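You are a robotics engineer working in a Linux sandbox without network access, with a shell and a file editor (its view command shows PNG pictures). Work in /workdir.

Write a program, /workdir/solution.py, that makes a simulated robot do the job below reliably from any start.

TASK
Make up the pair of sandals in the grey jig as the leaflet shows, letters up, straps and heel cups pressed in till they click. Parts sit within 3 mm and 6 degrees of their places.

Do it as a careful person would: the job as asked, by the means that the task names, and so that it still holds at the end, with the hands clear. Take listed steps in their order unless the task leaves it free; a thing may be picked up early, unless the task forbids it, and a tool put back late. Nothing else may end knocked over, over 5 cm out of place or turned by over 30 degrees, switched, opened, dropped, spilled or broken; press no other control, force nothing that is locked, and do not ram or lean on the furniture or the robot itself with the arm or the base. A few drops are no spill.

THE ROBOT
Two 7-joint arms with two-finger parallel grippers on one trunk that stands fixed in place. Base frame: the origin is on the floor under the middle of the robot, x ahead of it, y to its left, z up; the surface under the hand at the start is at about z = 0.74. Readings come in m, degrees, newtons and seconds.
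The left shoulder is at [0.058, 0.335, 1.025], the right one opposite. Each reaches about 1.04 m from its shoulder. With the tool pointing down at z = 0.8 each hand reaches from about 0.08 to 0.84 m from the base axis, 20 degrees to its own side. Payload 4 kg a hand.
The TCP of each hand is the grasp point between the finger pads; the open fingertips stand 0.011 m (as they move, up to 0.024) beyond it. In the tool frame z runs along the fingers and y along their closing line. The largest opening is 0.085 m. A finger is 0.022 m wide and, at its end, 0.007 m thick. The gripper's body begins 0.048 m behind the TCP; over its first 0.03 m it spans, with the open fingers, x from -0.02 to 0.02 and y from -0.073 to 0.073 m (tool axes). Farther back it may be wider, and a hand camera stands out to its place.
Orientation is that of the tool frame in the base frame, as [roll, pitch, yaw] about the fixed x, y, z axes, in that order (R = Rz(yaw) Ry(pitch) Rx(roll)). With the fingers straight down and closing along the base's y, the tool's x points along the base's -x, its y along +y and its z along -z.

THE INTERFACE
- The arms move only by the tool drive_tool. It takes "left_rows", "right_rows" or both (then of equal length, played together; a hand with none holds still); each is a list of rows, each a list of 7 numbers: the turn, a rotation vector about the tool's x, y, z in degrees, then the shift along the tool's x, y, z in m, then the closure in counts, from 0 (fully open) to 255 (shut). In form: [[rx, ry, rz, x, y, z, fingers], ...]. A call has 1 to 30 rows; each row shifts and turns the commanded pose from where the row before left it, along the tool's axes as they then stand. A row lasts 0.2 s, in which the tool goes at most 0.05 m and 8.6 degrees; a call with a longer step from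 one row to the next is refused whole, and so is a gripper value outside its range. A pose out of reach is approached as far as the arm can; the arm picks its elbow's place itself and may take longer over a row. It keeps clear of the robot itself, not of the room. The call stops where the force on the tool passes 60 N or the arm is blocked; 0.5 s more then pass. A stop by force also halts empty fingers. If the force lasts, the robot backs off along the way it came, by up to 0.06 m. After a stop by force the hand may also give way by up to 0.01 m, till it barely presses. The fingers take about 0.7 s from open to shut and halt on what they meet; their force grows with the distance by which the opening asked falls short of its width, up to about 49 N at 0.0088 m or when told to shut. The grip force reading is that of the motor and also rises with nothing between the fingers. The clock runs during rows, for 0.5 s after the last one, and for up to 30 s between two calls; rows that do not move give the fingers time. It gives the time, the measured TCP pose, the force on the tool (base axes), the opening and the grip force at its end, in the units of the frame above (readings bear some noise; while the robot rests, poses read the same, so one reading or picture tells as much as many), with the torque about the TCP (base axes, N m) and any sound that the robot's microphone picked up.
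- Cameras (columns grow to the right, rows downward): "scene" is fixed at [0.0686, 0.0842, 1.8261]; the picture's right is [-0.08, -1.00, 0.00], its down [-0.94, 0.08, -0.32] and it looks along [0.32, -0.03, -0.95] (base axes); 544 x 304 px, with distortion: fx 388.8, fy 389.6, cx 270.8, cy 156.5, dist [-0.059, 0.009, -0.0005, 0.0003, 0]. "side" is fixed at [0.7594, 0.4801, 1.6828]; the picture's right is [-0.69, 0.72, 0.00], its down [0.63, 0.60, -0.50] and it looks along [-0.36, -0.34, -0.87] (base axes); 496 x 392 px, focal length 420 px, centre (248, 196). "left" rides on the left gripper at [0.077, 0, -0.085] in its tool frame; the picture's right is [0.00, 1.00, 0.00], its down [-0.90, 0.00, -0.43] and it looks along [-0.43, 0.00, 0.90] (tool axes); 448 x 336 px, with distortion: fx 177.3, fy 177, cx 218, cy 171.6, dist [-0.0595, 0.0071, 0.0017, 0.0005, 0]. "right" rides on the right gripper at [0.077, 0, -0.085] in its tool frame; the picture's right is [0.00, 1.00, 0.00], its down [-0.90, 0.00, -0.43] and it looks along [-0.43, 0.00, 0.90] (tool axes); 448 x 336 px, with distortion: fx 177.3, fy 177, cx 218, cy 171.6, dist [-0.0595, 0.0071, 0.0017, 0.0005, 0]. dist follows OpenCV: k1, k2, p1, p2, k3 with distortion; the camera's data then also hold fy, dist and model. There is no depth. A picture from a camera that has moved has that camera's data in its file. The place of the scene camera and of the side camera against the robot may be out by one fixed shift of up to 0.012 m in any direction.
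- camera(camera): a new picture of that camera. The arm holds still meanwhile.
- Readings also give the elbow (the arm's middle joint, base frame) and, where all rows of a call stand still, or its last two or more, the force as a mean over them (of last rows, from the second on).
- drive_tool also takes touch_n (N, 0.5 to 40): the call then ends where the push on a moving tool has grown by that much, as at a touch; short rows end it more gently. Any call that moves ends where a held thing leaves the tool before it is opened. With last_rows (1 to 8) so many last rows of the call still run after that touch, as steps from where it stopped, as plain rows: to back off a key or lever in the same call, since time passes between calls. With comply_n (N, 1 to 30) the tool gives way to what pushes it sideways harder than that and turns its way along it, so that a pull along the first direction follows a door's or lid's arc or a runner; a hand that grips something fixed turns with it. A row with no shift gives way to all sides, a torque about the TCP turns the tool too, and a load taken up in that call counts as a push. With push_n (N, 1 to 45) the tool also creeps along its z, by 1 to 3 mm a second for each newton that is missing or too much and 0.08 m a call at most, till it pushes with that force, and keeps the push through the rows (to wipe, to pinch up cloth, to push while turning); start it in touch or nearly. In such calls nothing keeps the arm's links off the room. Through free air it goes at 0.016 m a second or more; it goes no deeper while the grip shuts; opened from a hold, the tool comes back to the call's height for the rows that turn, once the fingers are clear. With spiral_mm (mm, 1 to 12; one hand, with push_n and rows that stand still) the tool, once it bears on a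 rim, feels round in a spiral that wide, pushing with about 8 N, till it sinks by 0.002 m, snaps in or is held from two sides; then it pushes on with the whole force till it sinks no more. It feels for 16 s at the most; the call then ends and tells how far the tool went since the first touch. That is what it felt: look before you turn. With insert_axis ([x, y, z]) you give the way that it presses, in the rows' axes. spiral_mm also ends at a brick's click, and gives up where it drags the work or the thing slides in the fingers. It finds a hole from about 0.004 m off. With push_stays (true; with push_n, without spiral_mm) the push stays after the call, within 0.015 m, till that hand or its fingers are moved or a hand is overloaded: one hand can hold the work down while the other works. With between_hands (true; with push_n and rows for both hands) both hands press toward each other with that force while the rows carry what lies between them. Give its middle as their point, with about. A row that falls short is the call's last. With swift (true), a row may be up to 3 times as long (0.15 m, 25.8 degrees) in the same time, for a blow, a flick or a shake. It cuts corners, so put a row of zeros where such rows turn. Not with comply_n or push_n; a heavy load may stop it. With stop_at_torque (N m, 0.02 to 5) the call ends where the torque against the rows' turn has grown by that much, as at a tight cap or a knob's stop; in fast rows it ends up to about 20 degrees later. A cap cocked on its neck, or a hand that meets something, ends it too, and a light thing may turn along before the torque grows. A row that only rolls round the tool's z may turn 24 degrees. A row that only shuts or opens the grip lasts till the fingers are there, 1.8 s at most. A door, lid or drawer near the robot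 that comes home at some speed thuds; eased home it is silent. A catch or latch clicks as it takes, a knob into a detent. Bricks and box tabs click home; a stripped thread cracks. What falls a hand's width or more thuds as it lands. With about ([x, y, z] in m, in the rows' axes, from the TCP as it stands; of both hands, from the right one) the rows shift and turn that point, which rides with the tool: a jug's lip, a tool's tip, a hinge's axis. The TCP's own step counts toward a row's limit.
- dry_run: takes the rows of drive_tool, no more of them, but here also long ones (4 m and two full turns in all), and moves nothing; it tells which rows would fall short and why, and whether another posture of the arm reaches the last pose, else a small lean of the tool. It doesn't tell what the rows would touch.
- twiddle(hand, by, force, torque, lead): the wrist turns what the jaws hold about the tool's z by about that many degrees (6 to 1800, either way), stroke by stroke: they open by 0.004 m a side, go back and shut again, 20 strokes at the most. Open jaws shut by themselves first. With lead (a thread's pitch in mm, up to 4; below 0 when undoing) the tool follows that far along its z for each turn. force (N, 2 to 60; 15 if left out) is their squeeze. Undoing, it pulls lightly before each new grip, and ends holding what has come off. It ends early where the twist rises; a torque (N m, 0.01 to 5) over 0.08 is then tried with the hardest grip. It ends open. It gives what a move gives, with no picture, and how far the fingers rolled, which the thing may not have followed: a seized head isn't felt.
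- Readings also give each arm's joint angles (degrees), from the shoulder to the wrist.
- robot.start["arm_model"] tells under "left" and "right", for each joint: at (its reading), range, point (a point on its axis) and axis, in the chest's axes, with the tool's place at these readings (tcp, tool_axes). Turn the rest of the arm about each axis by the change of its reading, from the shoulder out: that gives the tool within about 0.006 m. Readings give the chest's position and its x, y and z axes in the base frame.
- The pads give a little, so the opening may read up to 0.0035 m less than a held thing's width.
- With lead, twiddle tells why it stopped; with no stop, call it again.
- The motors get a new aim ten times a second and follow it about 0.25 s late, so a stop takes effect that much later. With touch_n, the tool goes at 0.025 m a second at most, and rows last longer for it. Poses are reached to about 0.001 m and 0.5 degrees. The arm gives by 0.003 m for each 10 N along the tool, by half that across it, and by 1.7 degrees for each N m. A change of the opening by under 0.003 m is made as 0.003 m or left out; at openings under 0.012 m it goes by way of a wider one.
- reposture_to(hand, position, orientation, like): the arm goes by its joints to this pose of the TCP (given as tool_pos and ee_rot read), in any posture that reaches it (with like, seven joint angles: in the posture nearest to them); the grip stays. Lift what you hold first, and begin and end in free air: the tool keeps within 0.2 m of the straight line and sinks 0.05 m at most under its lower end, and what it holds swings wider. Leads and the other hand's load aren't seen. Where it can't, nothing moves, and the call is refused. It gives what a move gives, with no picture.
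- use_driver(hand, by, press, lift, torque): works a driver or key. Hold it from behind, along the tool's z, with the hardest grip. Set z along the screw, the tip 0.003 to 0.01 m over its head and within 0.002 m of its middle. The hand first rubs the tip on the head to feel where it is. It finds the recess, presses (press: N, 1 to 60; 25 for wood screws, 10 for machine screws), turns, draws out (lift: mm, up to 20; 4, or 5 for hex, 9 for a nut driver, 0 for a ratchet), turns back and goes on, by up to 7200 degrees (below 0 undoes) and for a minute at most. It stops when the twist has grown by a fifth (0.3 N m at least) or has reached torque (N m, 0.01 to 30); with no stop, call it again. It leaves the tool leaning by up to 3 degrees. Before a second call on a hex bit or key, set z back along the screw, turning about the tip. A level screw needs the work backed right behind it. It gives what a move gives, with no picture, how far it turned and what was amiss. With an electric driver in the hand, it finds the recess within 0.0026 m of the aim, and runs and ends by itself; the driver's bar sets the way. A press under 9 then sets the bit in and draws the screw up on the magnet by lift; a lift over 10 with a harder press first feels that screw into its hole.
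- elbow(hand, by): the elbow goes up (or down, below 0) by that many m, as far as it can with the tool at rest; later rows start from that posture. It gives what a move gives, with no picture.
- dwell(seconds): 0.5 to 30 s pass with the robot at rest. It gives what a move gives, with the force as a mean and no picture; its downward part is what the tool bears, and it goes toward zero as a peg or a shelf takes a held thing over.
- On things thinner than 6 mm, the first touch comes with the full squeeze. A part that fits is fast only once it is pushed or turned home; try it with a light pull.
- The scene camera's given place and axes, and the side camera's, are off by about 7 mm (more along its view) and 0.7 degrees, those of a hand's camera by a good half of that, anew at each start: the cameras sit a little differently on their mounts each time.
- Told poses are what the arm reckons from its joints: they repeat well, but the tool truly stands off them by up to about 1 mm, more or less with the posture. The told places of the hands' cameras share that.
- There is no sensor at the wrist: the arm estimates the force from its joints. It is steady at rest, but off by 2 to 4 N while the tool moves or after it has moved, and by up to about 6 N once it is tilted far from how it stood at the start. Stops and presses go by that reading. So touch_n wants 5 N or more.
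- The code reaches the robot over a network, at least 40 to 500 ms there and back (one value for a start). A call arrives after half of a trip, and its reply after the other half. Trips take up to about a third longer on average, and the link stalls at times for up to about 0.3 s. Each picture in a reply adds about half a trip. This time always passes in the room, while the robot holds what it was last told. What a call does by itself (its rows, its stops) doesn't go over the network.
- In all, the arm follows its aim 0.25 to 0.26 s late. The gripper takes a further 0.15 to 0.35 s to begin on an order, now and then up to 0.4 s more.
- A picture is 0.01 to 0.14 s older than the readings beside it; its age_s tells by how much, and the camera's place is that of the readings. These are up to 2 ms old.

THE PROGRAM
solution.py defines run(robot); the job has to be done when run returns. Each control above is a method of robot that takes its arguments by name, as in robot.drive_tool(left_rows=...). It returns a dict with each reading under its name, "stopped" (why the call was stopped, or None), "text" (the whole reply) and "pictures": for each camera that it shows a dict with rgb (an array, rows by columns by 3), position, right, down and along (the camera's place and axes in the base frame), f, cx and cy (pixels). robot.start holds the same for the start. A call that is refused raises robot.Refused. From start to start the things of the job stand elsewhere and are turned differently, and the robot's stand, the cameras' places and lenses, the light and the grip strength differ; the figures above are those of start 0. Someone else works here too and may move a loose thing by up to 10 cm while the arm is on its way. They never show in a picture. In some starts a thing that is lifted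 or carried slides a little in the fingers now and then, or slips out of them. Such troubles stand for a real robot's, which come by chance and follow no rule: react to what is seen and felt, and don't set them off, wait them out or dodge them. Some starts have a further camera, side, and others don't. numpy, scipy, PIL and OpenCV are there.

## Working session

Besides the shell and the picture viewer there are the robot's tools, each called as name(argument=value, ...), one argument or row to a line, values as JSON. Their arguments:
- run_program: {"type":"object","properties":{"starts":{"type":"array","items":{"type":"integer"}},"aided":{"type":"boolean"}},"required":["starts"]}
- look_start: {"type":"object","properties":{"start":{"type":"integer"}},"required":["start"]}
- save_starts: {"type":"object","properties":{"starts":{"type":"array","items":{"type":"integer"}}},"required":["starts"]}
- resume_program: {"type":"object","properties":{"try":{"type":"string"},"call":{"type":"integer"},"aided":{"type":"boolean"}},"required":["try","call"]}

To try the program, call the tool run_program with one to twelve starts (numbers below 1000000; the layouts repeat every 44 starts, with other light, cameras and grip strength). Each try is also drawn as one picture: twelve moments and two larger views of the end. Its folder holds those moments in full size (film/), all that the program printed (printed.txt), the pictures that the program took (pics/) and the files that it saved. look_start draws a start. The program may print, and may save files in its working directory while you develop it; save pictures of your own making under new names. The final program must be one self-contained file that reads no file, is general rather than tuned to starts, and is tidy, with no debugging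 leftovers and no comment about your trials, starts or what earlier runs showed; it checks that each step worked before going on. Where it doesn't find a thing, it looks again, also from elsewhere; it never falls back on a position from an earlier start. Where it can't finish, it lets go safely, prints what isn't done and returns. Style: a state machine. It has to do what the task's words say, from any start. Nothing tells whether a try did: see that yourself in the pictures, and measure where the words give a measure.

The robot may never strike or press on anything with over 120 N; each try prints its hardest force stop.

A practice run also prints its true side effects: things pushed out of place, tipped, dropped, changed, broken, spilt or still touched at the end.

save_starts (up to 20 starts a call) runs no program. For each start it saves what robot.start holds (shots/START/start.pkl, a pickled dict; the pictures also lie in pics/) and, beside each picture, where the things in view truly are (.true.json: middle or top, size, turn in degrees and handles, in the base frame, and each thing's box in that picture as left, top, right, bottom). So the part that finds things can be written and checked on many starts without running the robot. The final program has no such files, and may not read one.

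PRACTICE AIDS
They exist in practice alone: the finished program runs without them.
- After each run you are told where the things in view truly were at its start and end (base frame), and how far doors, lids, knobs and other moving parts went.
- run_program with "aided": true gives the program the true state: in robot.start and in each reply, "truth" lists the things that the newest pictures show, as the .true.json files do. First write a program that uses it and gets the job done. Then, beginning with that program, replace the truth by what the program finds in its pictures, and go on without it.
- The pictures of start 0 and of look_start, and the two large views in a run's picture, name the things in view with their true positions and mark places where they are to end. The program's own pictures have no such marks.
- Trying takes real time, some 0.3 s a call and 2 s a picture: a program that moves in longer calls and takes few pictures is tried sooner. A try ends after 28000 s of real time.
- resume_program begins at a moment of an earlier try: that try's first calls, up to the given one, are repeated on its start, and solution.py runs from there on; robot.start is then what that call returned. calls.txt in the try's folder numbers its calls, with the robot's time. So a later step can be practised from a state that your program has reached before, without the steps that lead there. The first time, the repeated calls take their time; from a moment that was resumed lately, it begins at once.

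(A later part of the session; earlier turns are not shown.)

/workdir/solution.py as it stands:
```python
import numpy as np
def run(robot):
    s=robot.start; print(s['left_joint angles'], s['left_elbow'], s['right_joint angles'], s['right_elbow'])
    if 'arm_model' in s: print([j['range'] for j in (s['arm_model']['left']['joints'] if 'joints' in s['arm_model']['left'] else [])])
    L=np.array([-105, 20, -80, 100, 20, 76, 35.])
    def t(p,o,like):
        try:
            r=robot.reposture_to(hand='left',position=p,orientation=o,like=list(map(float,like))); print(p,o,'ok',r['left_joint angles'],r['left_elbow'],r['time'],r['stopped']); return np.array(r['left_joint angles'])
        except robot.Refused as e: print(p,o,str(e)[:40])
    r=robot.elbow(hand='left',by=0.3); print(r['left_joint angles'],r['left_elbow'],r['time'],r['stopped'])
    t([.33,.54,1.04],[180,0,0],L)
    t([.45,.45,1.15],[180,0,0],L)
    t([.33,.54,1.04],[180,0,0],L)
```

View /workdir/v/a.png

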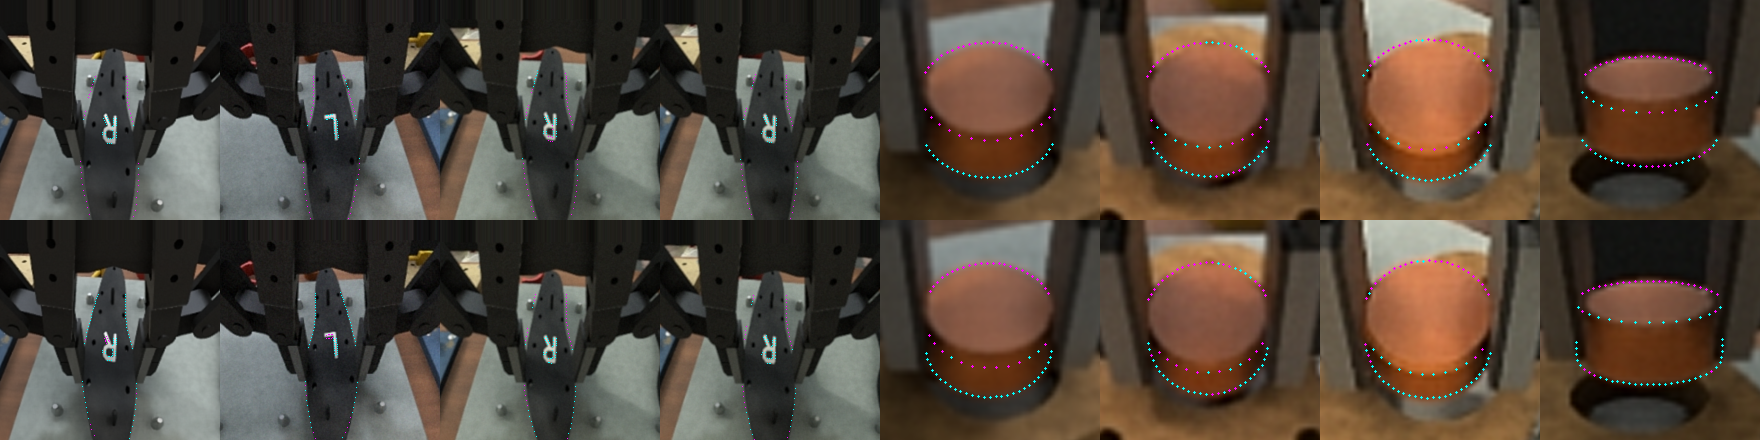

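```bash
cd /workdir; wc -l src/*.py dev/trace.py; cat mk.sh; cat src/00_head.py src/10_shapes.py
```

```text
  125 src/00_head.py
  293 src/10_shapes.py
  291 src/20_vision.py
  116 src/30_find.py
  145 src/35_scene.py
  150 src/50_arm.py
  207 src/60_plan.py
  381 src/70_job.py
   93 dev/trace.py
 1801 total
#!/bin/sh
cd /workdir; cat src/*.py dev/trace.py > solution.py; python3 -m py_compile solution.py && python3 -m pyflakes solution.py 2>/dev/null; rm -rf __pycache__
"""Makes up the pair of sandals in the jig, step by step as the leaflet shows.

The hand cameras find the bench and fit a model of each part to their pictures. A planner
picks a grasp that is clear of the surroundings both where the part lies and where it goes;
a part that cannot be fitted from where it lies is first laid down afresh. A state machine
(class Job) runs the steps and checks each of them. Lengths are in mm, angles in degrees.
"""
import itertools
from dataclasses import dataclass
from enum import Enum, auto
from functools import cached_property, lru_cache

import cv2
import numpy as np
from scipy.interpolate import CubicSpline
from scipy.spatial import ConvexHull
from scipy.spatial.transform import Rotation

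HANDS = ("left", "right")
SIDE = {"left": 1, "right": -1}
X, Y, Z = np.eye(3)
ORIGIN = np.eye(4)
AHEAD = np.array([530.0, 0.0, 740.0])  # the work surface in front of the robot, in its base frame


# ---------------------------------------------------------------- geometry

def shift(*offset):
    """The pose that only shifts, by a vector or by x, y, z."""
    pose = np.eye(4)
    pose[:3, 3] = np.ravel(offset)
    return pose


def turn(axis, degrees=1.0):
    """The pose that only turns, by the rotation vector axis * degrees."""
    pose = np.eye(4)
    pose[:3, :3] = cv2.Rodrigues(np.radians(degrees) * np.asarray(axis, float))[0]
    return pose


def frame(x, y, z, origin):
    pose = np.eye(4)
    pose[:3] = np.column_stack([x, y, z, origin])
    return pose


def inverse(pose):
    return np.linalg.inv(pose)


def rigid(pose):
    """The pose with its axes set square and to unit length."""
    left, _, right = np.linalg.svd(pose[:3, :3])
    return frame(*(left @ right).T, pose[:3, 3])


def moved(pose, points):
    """The points as a pose, or each of an array of poses, puts them."""
    origin = pose[:3, 3] if pose.ndim == 2 else pose[:, None, :3, 3]
    return np.asarray(points) @ np.swapaxes(pose[..., :3, :3], -1, -2) + origin


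def unit(vectors):
    return vectors / (np.linalg.norm(vectors, axis=-1, keepdims=True) + 1e-12)


def length(vectors):
    return np.linalg.norm(vectors, axis=-1)


def angle_between(a, b):
    return np.degrees(np.arccos(np.clip(np.sum(a * b, axis=-1), -1, 1)))


def rotation_vector(pose):
    return Rotation.from_matrix(pose[..., :3, :3]).as_rotvec(degrees=True)


def nudged(pose, step, pivot):
    """The pose turned by step[:3] about the pivot and shifted by step[3:]."""
    return shift(pivot + step[3:]) @ turn(step[:3]) @ shift(-pivot) @ pose


def wrapped(degrees):
    return (degrees + 180) % 360 - 180


def box(xs, ys, zs):
    """An upright box as its lowest and its highest corner."""
    return np.sort(np.array([xs, ys, zs], float).T, axis=0)


def corners(limits):
    return np.array(list(itertools.product(*limits.T)))


def lattice(limits, pitch):
    """Points that fill a box, about a pitch apart."""
    axes = [np.linspace(low, high, int(np.ceil((high - low) / pitch)) + 1) for low, high in limits.T]
    return np.stack(np.meshgrid(*axes, indexing="ij"), axis=-1).reshape(-1, 3)


def within(limits, points):
    return np.all((points > limits[0]) & (points < limits[1]), axis=-1)


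def ring(x, y, z, radius, count=12):
    angles = np.linspace(0, 2 * np.pi, count, endpoint=False)
    return np.column_stack([x + radius * np.cos(angles), y + radius * np.sin(angles), np.full(count, z)])


def thinned(points, pitch):
    """One of the points from each cell of a grid."""
    return points[np.unique(np.floor(points / pitch), axis=0, return_index=True)[1]]


def behind_boxes(eye, points, boxes):
    """Which of the points the boxes hide from the eye."""
    rays = points - eye
    crossings = (boxes[None] - eye) / np.where(rays == 0, 1e-9, rays)[:, None, None]
    enter, leave = crossings.min(axis=2).max(axis=2), crossings.max(axis=2).min(axis=2)
    return ((enter < leave) & (leave > 0) & (enter < 1)).any(axis=1)


# ---------------------------------------------------------------- shapes of the things

def marks_along(path, face=Z, contrast=0, pitch=4.0):
    """Edge marks along a path on a face, as rows of point, outward direction, face normal and
    contrast. Outward is to the right of the path; contrast is 1 where the outside is the
    brighter side, -1 where it is the darker one and 0 where it is just another colour."""
    path = np.asarray(path, float)
    run = np.r_[0, np.cumsum(length(np.diff(path, axis=0)))]
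    count = max(1, round(run[-1] / pitch))
    stations = (np.arange(count) + 0.5) * run[-1] / count
    leg = np.searchsorted(run, stations) - 1
    along = unit(path[leg + 1] - path[leg])
    points = path[leg] + along * (stations - run[leg])[:, None]
    return np.column_stack([points, np.cross(along, face), np.tile([*face, contrast], (count, 1))])


def hole_marks(x, y, z, radius, count=8, contrast=1):
    return np.column_stack([ring(x, y, z, radius, count), ring(0, 0, 0, 1, count),
                            np.tile([*Z, contrast], (count, 1))])


def rim_marks(limits, pitch):
    """Marks round the top of a box, whose edges are slightly bevelled."""
    (x0, y0, _), (x1, y1, z) = limits - (0, 0, 0.7)
    return marks_along([(x0, y0, z), (x1, y0, z), (x1, y1, z), (x0, y1, z), (x0, y0, z)], pitch=pitch)


GLYPHS = {"left": [[(0.5, 0.3), (-0.4, 0.3)], [(-0.5, 0.2), (-0.5, -0.3)]],
          "right": [[(-0.5, 0.3), (-0.1, 0.3)], [(0.1, 0.3), (0.4, 0.3)], [(0.5, 0.2), (0.5, -0.12)],
                    [(0.34, -0.32), (0.16, -0.32)], [(0, 0.2), (0, 0.1)], [(-0.16, -0.09), (-0.5, -0.34)]]}


def letter_marks(side, centre, height, stroke, contrast):
    marks = []
    for line in GLYPHS[side]:
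        ends = centre + height * np.column_stack([line, (0, 0)])
        for path in (ends, ends[::-1]):
            edge = marks_along(path, contrast=contrast, pitch=height / 10)
            edge[:, :3] += edge[:, 3:6] * stroke / 2
            marks.append(edge)
    return np.vstack(marks)


@dataclass
class Pinch:
    """A place where the jaws can close on a part."""
    patch: list  # points that the pads should cover
    axis: np.ndarray  # the closing line
    reach: float  # how far to either side the part belongs between the jaws
    cost: float = 0.0
    pitches: range = range(-180, 180, 5)  # turns of the tool about the closing line
    asides: tuple = (-7, -3.5, 0, 3.5, 7)  # shifts of the tool across the fingers


class Shape:
    """A rigid thing of convex pieces. It is fitted by its edge marks or else by its colour's outline."""
    creases = np.zeros((0, 10))  # edge marks within that outline
    symmetries = np.array([ORIGIN])
    least_support = 0.45  # the share of its edges that has to show for the thing to count as seen
    lying = ORIGIN  # how it is turned when laid down
    parking_drop = 4.0  # how far it may fall then
    give = 0.0  # how far it is squashed by a firm grip

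    def __init__(self, pieces, colour=None, marks=None):
        self.pieces, self.colour, self.marks = pieces, colour, marks
        self.vertices = np.vstack(pieces)
        self.starts = np.cumsum([0] + [len(piece) for piece in pieces])
        self.centre = (self.vertices.min(axis=0) + self.vertices.max(axis=0)) / 2
        self.radius = length(self.vertices - self.centre).max()
        self.boxes = np.array([(piece.min(axis=0), piece.max(axis=0)) for piece in pieces])

    @cached_property
    def cloud(self):
        """Points all over the surface."""
        points = []
        for piece in self.pieces:
            for a, b, c in piece[ConvexHull(piece).simplices]:
                steps = int(max(length(b - a), length(c - a), length(c - b)) / 1.5) + 1
                i, j = np.tril_indices(steps + 1)
                points.append(a + np.outer(i - j, b - a) / steps + np.outer(j, c - a) / steps)
        return thinned(np.vstack(points), 1.5)

    @cached_property
    def body(self):
        """The points that stay out in the open when the thing's pegs are in their holes."""
        return self.cloud[self.cloud[:, 2] > -5.1]

    def twin(self, pose, like):
        """Of the poses in which the thing looks just as in this one, the nearest to another."""
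        twins = pose @ self.symmetries
        return twins[np.sum(twins[:, :3, :3] * like[:3, :3], axis=(1, 2)).argmax()]

    def difference(self, pose, other):
        """The distance and the angle between two poses."""
        change = inverse(other) @ self.twin(pose, other)
        return length(moved(change, self.centre) - self.centre), length(rotation_vector(change))


PEG_LENGTH = 18.0
PEG_RADIUS = 2.2


def peg(x, y):
    return np.vstack([ring(x, y, 0, PEG_RADIUS, 10), ring(x, y, 3 - PEG_LENGTH, PEG_RADIUS, 10),
                      ring(x, y, -PEG_LENGTH, 0.7, 10)])


def mirrored_spline(half, count):
    """Points and directions of a curve through rows that begin with y, and their mirror images."""
    half = np.array(half, float)
    other = half[-2::-1].copy()
    other[:, 0] *= -1
    curve = CubicSpline(np.linspace(0, 1, 2 * len(half) - 1), np.vstack([half, other]))
    stations = np.linspace(0, 1, count)
    return curve(stations), curve(stations, 1)


class Strap(Shape):
    """An arch over y with z up and the origin between the undersides of its two collars."""
    BAND, THICKNESS = 14.0, 3.0
    symmetries = np.array([ORIGIN, turn(Z, 180)])
    lying = turn(Y, 90)

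    def __init__(self, colour, arch):
        points, slopes = mirrored_spline(arch, 21)
        self.line = np.insert(points, 0, 0, axis=1)
        self.normals = unit(np.cross(np.insert(slopes, 0, 0, axis=1), X))
        self.span = arch[0][0]
        sections = [[point + normal * self.THICKNESS * a + X * self.BAND * b
                     for a in (-0.5, 0.5) for b in (-0.5, 0.5)]
                    for point, normal in zip(self.line, self.normals)]
        pieces = [np.array(a + b) for a, b in zip(sections, sections[1:])]
        for y in (-self.span, self.span):
            pieces += [corners(box((-7, 7), (y - 3.5, y + 3.5), (0, 3.5))), peg(0, y)]
        super().__init__(pieces, colour)
        bulge = self.line[self.line[:, 1].argmax(), 2]
        self.pinches = [Pinch([(x, 0, bulge + z) for x in (-5, 0, 5) for z in (-6, -2, 2)], Y, 40)]
        self.pinches += [Pinch([self.line[i] + X * x for x in (-4, 0, 4)], self.normals[i], 6.5, 0.9)
                         for i in range(2, 19, 2)]
        self.top = self.line[10] + Z * self.THICKNESS / 2


class Cup(Shape):
    """A wall that is open toward x, with the origin under its rim between the two front pegs."""
    THICKNESS = 3.0
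    PEGS = ((0, 18.75), (0, -18.75), (-40.5, 0))

    def __init__(self, rim):
        self.line, slopes = (rows[:, [1, 0, 2]] for rows in mirrored_spline(rim, 21))
        self.normals = unit(np.cross(slopes, Z))
        sections = [[point * (1, 1, height) + normal * self.THICKNESS * a for a in (-0.5, 0.5) for height in (0, 1)]
                    for point, normal in zip(self.line, self.normals)]
        pieces = [np.array(a + b) for a, b in zip(sections, sections[1:])]
        for x, y in self.PEGS:
            pieces += [np.vstack([ring(x, y, 0, 3.5, 8), ring(x, y, 3, 3.5, 8)]), peg(x, y)]
        super().__init__(pieces, "green")
        self.pinches = [Pinch([(x, 0, z) for x in (-18, -12, -6) for z in (6, 12, 18)], Y, 40)]
        self.pinches += [Pinch([self.line[i] - Z * z for z in (3, 8, 13)], self.normals[i], 6.5, 0.9)
                         for i in range(2, 19, 4)]
        self.top = self.line[10]


class Cushion(Shape):
    """A disc about z with the origin in its middle."""
    symmetries = np.array([turn(X, flip) @ turn(Z, spin) for flip in (0, 180) for spin in range(0, 360, 15)])

    def __init__(self):
        rings = [ring(0, 0, z, radius, 24) for z, radius in ((-5, 11.3), (-4.4, 11.9), (4.4, 11.9), (5, 11.3))]
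        super().__init__([np.vstack(rings)], "orange")
        self.pinches = [Pinch([Z * z for z in (-1.5, 0, 1.5)], axis, 20, pitches=range(-180, 180, 10))
                        for axis in ring(0, 0, 0, 1, 24)[:12]]
        self.creases = np.vstack([hole_marks(0, 0, 4.7, 11.6, 36, 0) * (1, 1, s, 1, 1, 1, 1, 1, s, 1) for s in (1, -1)])
        self.top = 5 * Z


class Sole(Shape):
    """One layer, toe toward x, with the origin under its middle."""
    # x, outer edge and inner edge of a left sole
    OUTLINE = ((-92.5, 4.5, -4.5), (-91, 8.9, -8.9), (-89, 11.6, -11.6), (-85, 14.7, -14.7),
               (-79, 17.7, -17.6), (-71, 20.4, -20.1), (-59, 23.2, -21.9), (-44, 26.3, -22.6),
               (-29, 29.2, -22.2), (-19, 30.9, -22.7), (-9, 32.3, -24.0), (1, 33.7, -27.1),
               (11, 34.9, -31.1), (21, 35.0, -33.6), (31, 34.0, -34.6), (41, 32.4, -34.8),
               (51, 29.6, -34.1), (61, 25.6, -32.0), (71, 19.9, -29.1), (79, 14.9, -26.0),
               (86, 8.7, -21.9), (90, 4.0, -18.5), (92.5, -1.5, -12.5))
    PEG_HOLES = ((46, 24.5), (13, 23.45), (-20, 18.5), (-44, 18.75))
    DOWELS = ((-33, 0), (68, -9))
    CUSHION_HOLE = -63
    least_support = 0.78
    parking_drop = 20.0

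    def __init__(self, side, layer, thickness, colour):
        self.layer, self.thickness = layer, thickness
        sign, top = SIDE[side], thickness
        self.outline = np.array([(x, *sorted((sign * a, sign * b))) for x, a, b in self.OUTLINE])
        pieces = [np.array([(x, y, z) for x, *ys in pair for y in ys for z in (0, top)])
                  for pair in zip(self.outline, self.outline[1:])]
        path = [(x, low, top) for x, low, _ in self.outline]
        path += [(x, high, top) for x, _, high in self.outline[::-1]]
        upper = marks_along(path + path[:1])
        lower = np.column_stack([upper[:, :3] - Z * top, np.tile(-Z, (len(upper), 1)), upper[:, 3:6], upper[:, 9]])
        black = colour == "black"
        self.letter = letter_marks(side, np.array([14, 0, top]), 22, 4 if black else 3, -1 if black else 1)
        marks = [upper, lower, self.letter]
        if black:
            pieces += [np.vstack([ring(x, sign * y, z, 2.5, 6) for z in (top, 19)]) for x, y in self.DOWELS]
        else:
            marks += [hole_marks(x, s * y, top, 2.65) for x, y in self.PEG_HOLES for s in (1, -1)]
            marks += [hole_marks(-84.5, 0, top, 2.65)] + [hole_marks(x, sign * y, top, 3) for x, y in self.DOWELS]
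        if layer == "footbed":
            marks.append(hole_marks(self.CUSHION_HOLE, 0, top, 12.4, 16, 0))
        super().__init__(pieces, colour, np.vstack(marks))
        self.give = 27.0 if black else 0.0
        self.pinches = [self.pinch(x, sign * skew, roll, cost + abs(roll) / 12)
                        for x, skew, cost in ((28, -5, 0), (-25, 3, 0.8), (-48, 4, 1.3), (46, -9, 1.3))
                        for roll in (0, 4, -4, 9, -9, 16, -16, 24, -24)]
        self.top = np.array([14, 0, top])

    def pinch(self, x, skew, roll, cost):
        """A pinch across the sole. If it is rolled, its patch is on the edge nearer the fingertips."""
        edge = np.interp(x, self.outline[:, 0], self.outline[:, 2 if roll > 0 else 1])
        heights = (3.5, 4.5, 5.5) if self.give else (1.5, 3.5, 5.5)  # shutting fingers reach deeper
        patch = moved(shift(x, 0, 0) @ turn(Z, skew), [(along, edge, z) for along in (-7, 0, 7) for z in heights])
        return Pinch(patch, (turn(Z, skew) @ turn(X, roll))[:3, 1], 90, cost, range(-20, 21, 5), (0,))


SHAPES = {
    "cushion": Cushion(),
    "red strap": Strap("red", [(24.5, 2), (25.1, 9.4), (22.7, 15.6), (17, 20.3), (8.8, 23), (0, 23.8)]),
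    "yellow strap": Strap("yellow", [(23.45, 2), (24.1, 12.4), (22.3, 20.5), (17.3, 27.3), (8.9, 31.6), (0, 32.9)]),
    "blue strap": Strap("blue", [(18.5, 2), (21.4, 16.2), (21.2, 27.3), (17.3, 35.4), (9.8, 40.4), (0, 42.1)]),
    "heel cup": Cup([(19.4, 3.4, 14), (20.3, -8, 20.3), (19.7, -20, 24.7), (15.4, -31.2, 28), (8.2, -38, 29.5),
                     (0, -40.5, 30)]),
}
LAYERS = {"outsole": (6, "black"), "midsole": (6, "white"), "footbed": (8, "cork")}
SHAPES.update({f"{side} {layer}": Sole(side, layer, *LAYERS[layer]) for layer in LAYERS for side in HANDS})

# The bench, with the origin on its top under the middle of the jig and x toward the leaflet.
SANDAL_Y = 62.0
SANDAL_TOP = 32.0
JIG = box((-115, 115), (-125, 125), (0, 12))
HOLDERS = [box((-150, -74), (s * 152, s * 432), (0, 15)) for s in (1, -1)]
RACKS = [box((-30, 122), (s * 155, s * 429), (0, 8)) for s in (1, -1)]
REST_ROWS = [s * y for y in (190, 291.5, 393) for s in (1, -1)]
RESTS = [box((x - 6, x + 6), (y - 15, y + 15), (0, 20)) for x in (-10, 98) for y in REST_ROWS]
PINS = [box((x - 4, x + 4), (s * y - 4, s * y + 4), (0, 24)) for s in (1, -1)
        for x, y in ((97, 47.5), (58.5, 25), (55.5, 95), (-68, 36.5), (-68, 88.5), (-97, 62))]
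FIXTURES = np.array([JIG] + HOLDERS + RACKS + RESTS + PINS)
BENCH_TOP = box((-183, 200), (-467, 467), (-20, 0))
WORK_AREA = box((-230, 260), (-600, 600), (-25, 110))
NEIGHBOURS = [box((-180, 400), (600, 790), (0, 150)), box((-180, 85), (-790, -508), (0, 40)),
              box((110, 400), (-790, -640), (0, 260))]  # other people's things, to be kept clear of
LEAFLET_SLOPE, LEAFLET_HEIGHT = 1.9, 280.0
BENCH = Shape([corners(limits) for limits in FIXTURES], marks=np.vstack(
    [rim_marks(JIG, 6)] + [rim_marks(limits, 8) for limits in HOLDERS + RACKS]
    + [letter_marks(side, np.array([0, SIDE[side] * SANDAL_Y, 12]), 30, 4, 1) for side in HANDS]))

# The gripper, in the tool frame.
OPEN = 85.0
PAD_HALF_WIDTH, FINGER_THICKNESS = 11.0, 13.0
TIP_BOXES, FRONT_BOXES = 6, 13
CAMERA_MOUNT = shift(77, 0, -85) @ turn(Y, -25.5) @ turn(Z, 90)


def fingertip(opening):
    """How far the fingertips stand beyond the tool's centre point at this opening."""
    return np.sqrt(57.5 ** 2 - (opening / 2 - 5.5) ** 2) - 35.0


def gripper_boxes(opening):
    """The boxes that make up the hand: first the fingertips, then the rest of what its camera sees."""
    tip, half = fingertip(opening), opening / 2
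    fingers = [((-11, 11), (half, half + 7.5), (tip - 38, tip)),
               ((-8, 8), (half, half + 10.5), (tip - 38, tip - 3)),
               ((-8, 8), (half, half + 13), (tip - 38, tip - 8)),
               ((-19.5, 19.5), (half, half + 16), (tip - 56, tip - 38)),
               ((-14, 14), (half, half + 33), (tip - 62, tip - 38)),
               ((-19.5, 19.5), (half * 0.55, half / 2 + 57), (-95, tip - 56))]
    boxes = [box(xs, np.multiply(ys, s), zs) for xs, ys, zs in fingers for s in (1, -1)]
    return np.array(boxes + [box((-20, 20), (-42, 42), (-100, -48)), box((-38, 38), (-38, 38), (-260, -98)),
                             box((-53, -24), (-18, 18), (-123, -84)), box((55, 105), (-22, 22), (-120, -76)),
                             box((0, 88), (-47, 47), (-172, -138)), box((-55, 55), (-55, 55), (-360, -260))])


def pad_shape(opening):
    """The light grey sides of the two fingertips, which face the hand's camera."""
    tip, marks = fingertip(opening), []
    for s in (1, -1):
        low, high = sorted((s * (opening / 2 + 2.0), s * (opening / 2 + 7.3)))
        path = [(11, low, tip - 10), (11, low, tip - 35.3), (11, high, tip - 35.3), (11, high, tip - 10)]
        marks += [marks_along(leg, X, -1, 1.5) for leg in zip(path, path[1:])]
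    return Shape([corners(limits) for limits in gripper_boxes(opening)[:2]], marks=np.vstack(marks))
```

```bash
cd /workdir; cat src/20_vision.py
```

```text
# ---------------------------------------------------------------- pictures

# Each colour's hue, saturation and brightness: where the likeness rises from and to, and falls from and to.
ANY, LIT = (-900, -800, 800, 900), (0.05, 0.12, 8, 9)
COLOURS = {"red": ((-25, -12, 10, 19), (0.25, 0.55, 2, 3), LIT),
           "orange": ((12, 18, 27, 32), (0.53, 0.68, 2, 3), LIT),
           "yellow": ((33, 41, 58, 70), (0.42, 0.62, 2, 3), LIT),
           "green": ((88, 118, 160, 180), (0.2, 0.4, 2, 3), LIT),
           "blue": ((206, 217, 240, 260), (0.12, 0.42, 2, 3), LIT),
           "black": (ANY, (-2, -1, 0.15, 0.35), (-2, -1, 0.2, 0.45)),
           "white": (ANY, (-2, -1, 0.22, 0.36), (0.3, 0.8, 8, 9)),
           "cork": ((23, 29, 36, 42), (0.35, 0.5, 2, 3), LIT),
           "grey": (ANY, (-2, -1, 0.14, 0.28), (0.15, 0.3, 8, 9)),
           "tan": ((26, 34, 55, 70), (0.12, 0.25, 0.5, 0.6), LIT),
           "slate": ((180, 198, 220, 240), (0.12, 0.25, 2, 3), LIT)}
JIG_COLOUR = np.array([0.537, 0.569, 0.543])


def likeness(rgb, colour):
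    """How well each pixel of a float picture has the colour, from 0 to 1."""
    hue, saturation, value = cv2.split(cv2.cvtColor(rgb, cv2.COLOR_RGB2HSV))
    channels = (hue + 60) % 360 - 60, saturation + (value - 0.5) / 4, value  # highlights are paler
    return np.minimum.reduce([np.interp(channel, knots, (0, 1, 1, 0))
                              for channel, knots in zip(channels, COLOURS[colour])])


class Camera:
    """What has been learnt about one hand's camera: its true mount, its colour balance and where
    it sees the bench. Every other pose is given in the bench's frame."""

    def __init__(self):
        self.mount, self.gains, self.bench = CAMERA_MOUNT, np.ones(3, np.float32), shift(AHEAD)


@dataclass
class Edges:
    """Points on a shape's edges, how their pictures move across the edge as they move (px per mm),
    and how far off the edge was seen (px, nan where none was)."""
    points: np.ndarray
    slopes: np.ndarray
    gaps: np.ndarray

    @staticmethod
    def joined(many):
        return Edges(*(np.concatenate(column) for column in zip(*((e.points, e.slopes, e.gaps) for e in many))))

    def jacobian(self, pivot):
        return np.hstack([np.radians(np.cross(self.points - pivot, self.slopes)), self.slopes])

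    def support(self, within=1.2):
        """The share of the points whose edge is seen where it should be."""
        return np.sum(np.abs(self.gaps) < within) / max(len(self.gaps), 12)


class View:
    """One picture of a hand's camera."""

    def __init__(self, picture, camera, opening):
        self.camera, self.opening, self.raw = camera, opening, np.asarray(picture["rgb"])
        told = frame(picture["right"], picture["down"], picture["along"], 1000 * np.array(picture["position"]))
        self.tool_in_base = rigid(told) @ inverse(CAMERA_MOUNT)
        self.focal = np.array([picture["f"], picture.get("fy", picture["f"])])
        self.middle = np.array([picture["cx"], picture["cy"]]) - 0.5
        self.lens = np.array(picture.get("dist", np.zeros(5)), float)
        self.size = np.array(self.raw.shape[1::-1])

    @property
    def tool(self):
        return inverse(self.camera.bench) @ self.tool_in_base

    @property
    def pose(self):
        return self.tool @ self.camera.mount

    @property
    def eye(self):
        return self.pose[:3, 3]

    @cached_property
    def rgb(self):
        return cv2.GaussianBlur(self.raw.astype(np.float32) / 255, (0, 0), 0.5)

    @cached_property
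    def past_hand(self):
        """A mask of the pixels that surely show something else than the hand."""
        hand = Shape([corners(limits) for limits in gripper_boxes(self.opening)[:FRONT_BOXES]])
        return 1 - cv2.dilate(self.silhouette(hand, self.tool)[0], np.ones((13, 13), np.uint8))

    def mask(self, colour):
        return (likeness(self.rgb * self.camera.gains, colour) > 0.5).astype(np.uint8)

    def sample(self, pixels):
        pixels = np.clip(pixels, -9, 9999).astype(np.float32)
        colours = cv2.remap(self.rgb, pixels, None, cv2.INTER_CUBIC, borderMode=cv2.BORDER_REPLICATE)
        return np.maximum(colours, 0) * self.camera.gains

    def distortion(self, flat):
        k1, k2, p1, p2, k3 = self.lens
        x, y = flat[..., 0], flat[..., 1]
        r = x * x + y * y
        radial = r * (k1 + r * (k2 + r * k3))
        return np.stack([x * radial + 2 * p1 * x * y + p2 * (r + 2 * x * x),
                         y * radial + 2 * p2 * x * y + p1 * (r + 2 * y * y)], axis=-1)

    def project(self, points):
        local = moved(inverse(self.pose), points)
        flat = np.clip(local[..., :2] / np.maximum(local[..., 2:], 1), -3, 3)
        return (flat + self.distortion(flat)) * self.focal + self.middle

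    def rays(self, pixels):
        seen = flat = (np.asarray(pixels) - self.middle) / self.focal
        for _ in range(8):
            flat = seen - self.distortion(flat)
        return unit(np.insert(flat, 2, 1, axis=-1) @ self.pose[:3, :3].T)

    def in_picture(self, points):
        pixels = self.project(points)
        return np.all((pixels > 2) & (pixels < self.size - 3), axis=-1)

    def sees(self, points, screens=()):
        """Which points are in the picture and hidden neither by the hand nor by the screens,
        each of which is a pose with boxes."""
        seen = self.in_picture(points)
        for pose, boxes in [(self.tool, gripper_boxes(self.opening)[:FRONT_BOXES]), *screens]:
            back = inverse(pose)
            seen[seen] = ~behind_boxes(moved(back, self.eye), moved(back, points[seen]), boxes)
        return seen

    def silhouette(self, shape, pose, zoom=1):
        """The shape's mask, its vertices in that mask, and the sides of its pieces' outlines."""
        pixels = (self.project(moved(pose, shape.vertices)) * zoom).astype(np.float32)
        fixed = np.round(pixels * 16).astype(np.int32)
        mask, sides = np.zeros(self.size[::-1] * zoom, np.uint8), []
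        for first, end in zip(shape.starts, shape.starts[1:]):
            hull = (first + cv2.convexHull(pixels[first:end], returnPoints=False)[:, 0]).tolist()
            cv2.fillConvexPoly(mask, fixed[hull], 1, shift=4)
            sides += zip(hull, hull[1:] + hull[:1])
        return mask, pixels, np.array(sides)

    def outline(self, shape, pose):
        """Points on the shape's outline, and the outward directions there in the picture."""
        zoom = 3
        mask, pixels, sides = self.silhouette(shape, pose, zoom)
        run = np.r_[0, np.cumsum(length(pixels[sides[:, 1]] - pixels[sides[:, 0]]))]
        stations = np.arange(0.5, run[-1], max(1.5 * zoom, run[-1] / 1500))
        side = np.searchsorted(run, stations) - 1
        share = ((stations - run[side]) / (run[side + 1] - run[side]))[:, None]
        a, b = sides[side].T
        along = pixels[b] - pixels[a]
        normals = unit(along[:, ::-1] * (1, -1))
        free = np.ones(len(a), bool)
        for step in (0.7, 2.0):
            probe = np.round(pixels[a] + share * along + normals * step * zoom).astype(int)
            free &= mask[tuple(np.clip(probe, 0, self.size * zoom - 1).T[::-1])] == 0
        points = shape.vertices[a] + share * (shape.vertices[b] - shape.vertices[a])
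        return moved(pose, points[free]), normals[free]

    def facing_marks(self, marks, pose):
        """The marks that face the camera: points, outward directions in the picture, contrasts."""
        points = moved(pose, marks[:, :3])
        outward, face = marks[:, 3:6] @ pose[:3, :3].T, marks[:, 6:9] @ pose[:3, :3].T
        along = self.project(points + 0.5 * np.cross(outward, face)) - self.project(points)
        facing = np.sum(unit(self.eye - points) * face, axis=1) > 0.2
        return points[facing], unit(along[:, ::-1] * (1, -1))[facing], marks[facing, 9]

    def edges(self, shape, pose, reach, screens=(), off_colour=0.0, on_hand=False):
        """Looks for the shape's edges within reach (px) of where the pose puts them; off_colour is
        what an edge counts for at which the shape's colour does not end."""
        marks, (rim, rim_normals) = shape.marks, (np.zeros((0, 3)), np.zeros((0, 2)))
        if marks is None:
            sight = unit(moved(inverse(pose), self.eye) - shape.centre)
            marks, (rim, rim_normals) = shape.creases[shape.creases[:, 3:6] @ sight > 0.25], self.outline(shape, pose)
        points, normals, contrast = self.facing_marks(marks, pose)
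        points, normals = np.vstack([rim, points]), np.vstack([rim_normals, normals])
        seen = self.in_picture(points) if on_hand else self.sees(points, screens)
        points, normals, contrast = points[seen], normals[seen], np.r_[np.zeros(len(rim)), contrast][seen, None]
        if not len(points):
            return Edges(points, points, np.zeros(0))
        steps = np.arange(-reach - 1.5, reach + 1.6, 0.5)
        colours = self.sample(self.project(points)[:, None] + normals[:, None] * steps[:, None])
        change = np.gradient(colours, axis=1) / (colours.mean(axis=(1, 2), keepdims=True) + 0.08)
        brightness = change.mean(axis=2)
        tint = length(change - brightness[..., None])
        strength = np.where(contrast == 0, np.hypot(brightness, tint), contrast * brightness)
        merit = np.sqrt(np.abs(strength[:, 3:-3]))
        if on_rim := seen[:len(rim)].sum():
            like = likeness(colours[:on_rim], shape.colour)
            fading = np.maximum(like[:, :-6], like[:, 1:-5]) - np.minimum(like[:, 5:-1], like[:, 6:])
            merit[:on_rim] *= np.where(fading > 0.35, 1, off_colour)
        gaps = best_peaks(strength[:, 2:-2], merit, steps[3:-3])
        local = moved(inverse(self.pose), points)
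        slopes = np.column_stack([normals, -np.sum(normals * local[:, :2], axis=1) / local[:, 2]])
        return Edges(points, (slopes * self.focal[0] / local[:, 2:]) @ self.pose[:3, :3].T, gaps)


def best_peaks(strength, merit, steps):
    """For each profile of edge strength, the step of the nearby peak with most merit."""
    before, here, after = strength[:, :-2], strength[:, 1:-1], strength[:, 2:]
    merit = merit * (here >= before) * (here > after) * (here > 0.015) * np.exp(-(steps / (steps[-1] + 1)) ** 2)
    best = np.arange(len(merit)), merit.argmax(axis=1)
    bend = np.minimum(before[best] - 2 * here[best] + after[best], -1e-9)
    return np.where(merit[best] > 0, steps[best[1]] + 0.25 * (before[best] - after[best]) / bend, np.nan)


def robust_step(jacobian, gaps, scale, stiffness, strain=0.0):
    """The least-squares step that closes the gaps, with little regard for those far beyond the
    scale, against springs of that stiffness that already bear the strain."""
    found = np.isfinite(gaps)
    jacobian, gaps, step = jacobian[found], gaps[found], np.zeros(jacobian.shape[1])
    for _ in range(4):
        weighted = jacobian.T / (1 + ((gaps - jacobian @ step) / scale) ** 2)
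        step = np.linalg.solve(weighted @ jacobian + np.diag(stiffness), weighted @ gaps - stiffness * strain)
    return step


# How stiffly a pose keeps to its first guess, for turns about and shifts along x, y, z.
FREE = np.zeros(6)
LEVEL = np.array([1e6, 1e6, 20, 2, 2, 10])
HELD = np.array([8, 8, 8, 25, 10, 25])
SLIDING = np.array([2, 0.3, 2, 1, 5, 1])
DAMPING = np.array([0.05, 0.05, 0.05, 0.3, 0.3, 0.3])
COARSE, FINE = (9, 7, 5, 4, 3), (3, 2, 2)


def fit(shape, pose, views, screens=(), reaches=COARSE + FINE, stiffness=FREE, axes=ORIGIN, off_colour=0.0):
    """Draws the shape's pose onto its edges in the views; gives the pose and those edges."""
    axes, offset, springs = np.kron(np.eye(2), axes[:3, :3]), np.zeros(6), stiffness + DAMPING
    for reach in reaches:
        edges = Edges.joined([view.edges(shape, pose, reach, screens, off_colour) for view in views])
        pivot = moved(pose, shape.centre)
        with_swelling = np.column_stack([edges.jacobian(pivot) @ axes, np.ones(len(edges.gaps))])
        step = robust_step(with_swelling, edges.gaps, reach / 4, np.r_[springs, 10 if reach < 4 else 1e3],
                           np.r_[offset * stiffness / springs, 0])[:6]
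        pose, offset = nudged(pose, axes @ step, pivot), offset + step
    return pose, Edges.joined([view.edges(shape, pose, 2, screens, off_colour) for view in views])


def fit_hold(shape, hold, view):
    """A held shape's pose in the tool's frame. It counts as having slid only if that fits clearly better."""
    squash = inverse(hold) @ np.diag([1, view.opening / (view.opening + shape.give), 1, 1]) @ hold
    slides = [ORIGIN] + [shift(x, 0, z) @ turn(Y, pitch) for x in (-7, 7) for z in (-5, 5) for pitch in (-15, 15)]
    pose, edges = fit(shape, view.tool @ hold @ squash, [view], (), FINE, HELD, view.tool)
    to_beat = max(edges.support() + 0.15, shape.least_support)
    for slide in slides:
        if to_beat < (1 if slide is ORIGIN else shape.least_support + 0.25):
            other, edges = fit(shape, view.tool @ slide @ hold @ squash, [view], (), COARSE + FINE, SLIDING, view.tool)
            if edges.support() > to_beat:
                pose, to_beat = other, edges.support() + 0.05
    return inverse(view.tool) @ pose @ inverse(squash)


def rough_mount(view):
    """The shift of the camera on its mount that best explains where the fingertips show."""
    marks = pad_shape(view.opening).marks
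    offsets = lattice(box((-9, 9), (-9, 9), (-12, 12)), 0.9)
    inside, outside = (view.sample(view.project(moved(view.tool, points - offsets[:, None]))).mean(axis=2)
                       for points in (marks[:, :3] - marks[:, 3:6], marks[:, :3] + marks[:, 3:6]))
    contrast = np.clip((inside - outside) / (inside + outside + 0.02), -0.1, 0.25)
    evenness = np.abs(inside / (np.median(inside, axis=1, keepdims=True) + 1e-3) - 1).clip(0, 1)
    return shift(offsets[(contrast - 0.1 * evenness).mean(axis=1).argmax()]) @ view.camera.mount


def calibrate(camera, views):
    """Fits the camera's mount to the fingertips and, with it, the bench's pose to the fixtures;
    sets the gains so that the jig shows in its own grey. Tells whether the fixtures were seen."""
    stiffness = np.r_[np.full(3, 4.0), np.full(3, 0.2), 1e7, 1e7, np.full(4, 0.01)]
    camera.mount, guess = CAMERA_MOUNT, camera.bench
    camera.mount = rough_mount(views[0])
    for reach in (9, 7, 5, 4, 3, 2, 2, 2):
        rows, gaps = [], []
        for view in views:
            axes = np.kron(np.eye(2), view.pose[:3, :3])
            pads = view.edges(pad_shape(view.opening), view.tool, 3, on_hand=True)
            fixtures = view.edges(BENCH, ORIGIN, reach)
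            rows += [np.hstack([-pads.jacobian(view.eye) @ axes, np.zeros((len(pads.gaps), 6))]),
                     np.hstack([-fixtures.jacobian(view.eye) @ axes, fixtures.jacobian(0)])]
            gaps += [pads.gaps, fixtures.gaps]
        error = inverse(CAMERA_MOUNT) @ camera.mount
        strain = np.r_[rotation_vector(error), error[:3, 3], np.zeros(6)]
        step = robust_step(np.vstack(rows), np.concatenate(gaps), reach / 5, stiffness, strain)
        camera.mount = camera.mount @ shift(step[3:6]) @ turn(step[:3])
        camera.bench = camera.bench @ shift(step[9:]) @ turn(step[6:9])
    if Edges.joined([view.edges(BENCH, ORIGIN, 2) for view in views]).support() < 0.55:
        camera.mount, camera.bench = CAMERA_MOUNT, guess
        return False
    points = lattice(box((-100, 100), (-110, 110), (12, 12)), 12)
    colours = np.vstack([view.sample(view.project(points)[None])[0][view.sees(points)] for view in views])
    camera.gains = (camera.gains * JIG_COLOUR / np.median(colours, axis=0)).astype(np.float32)
    return True
```

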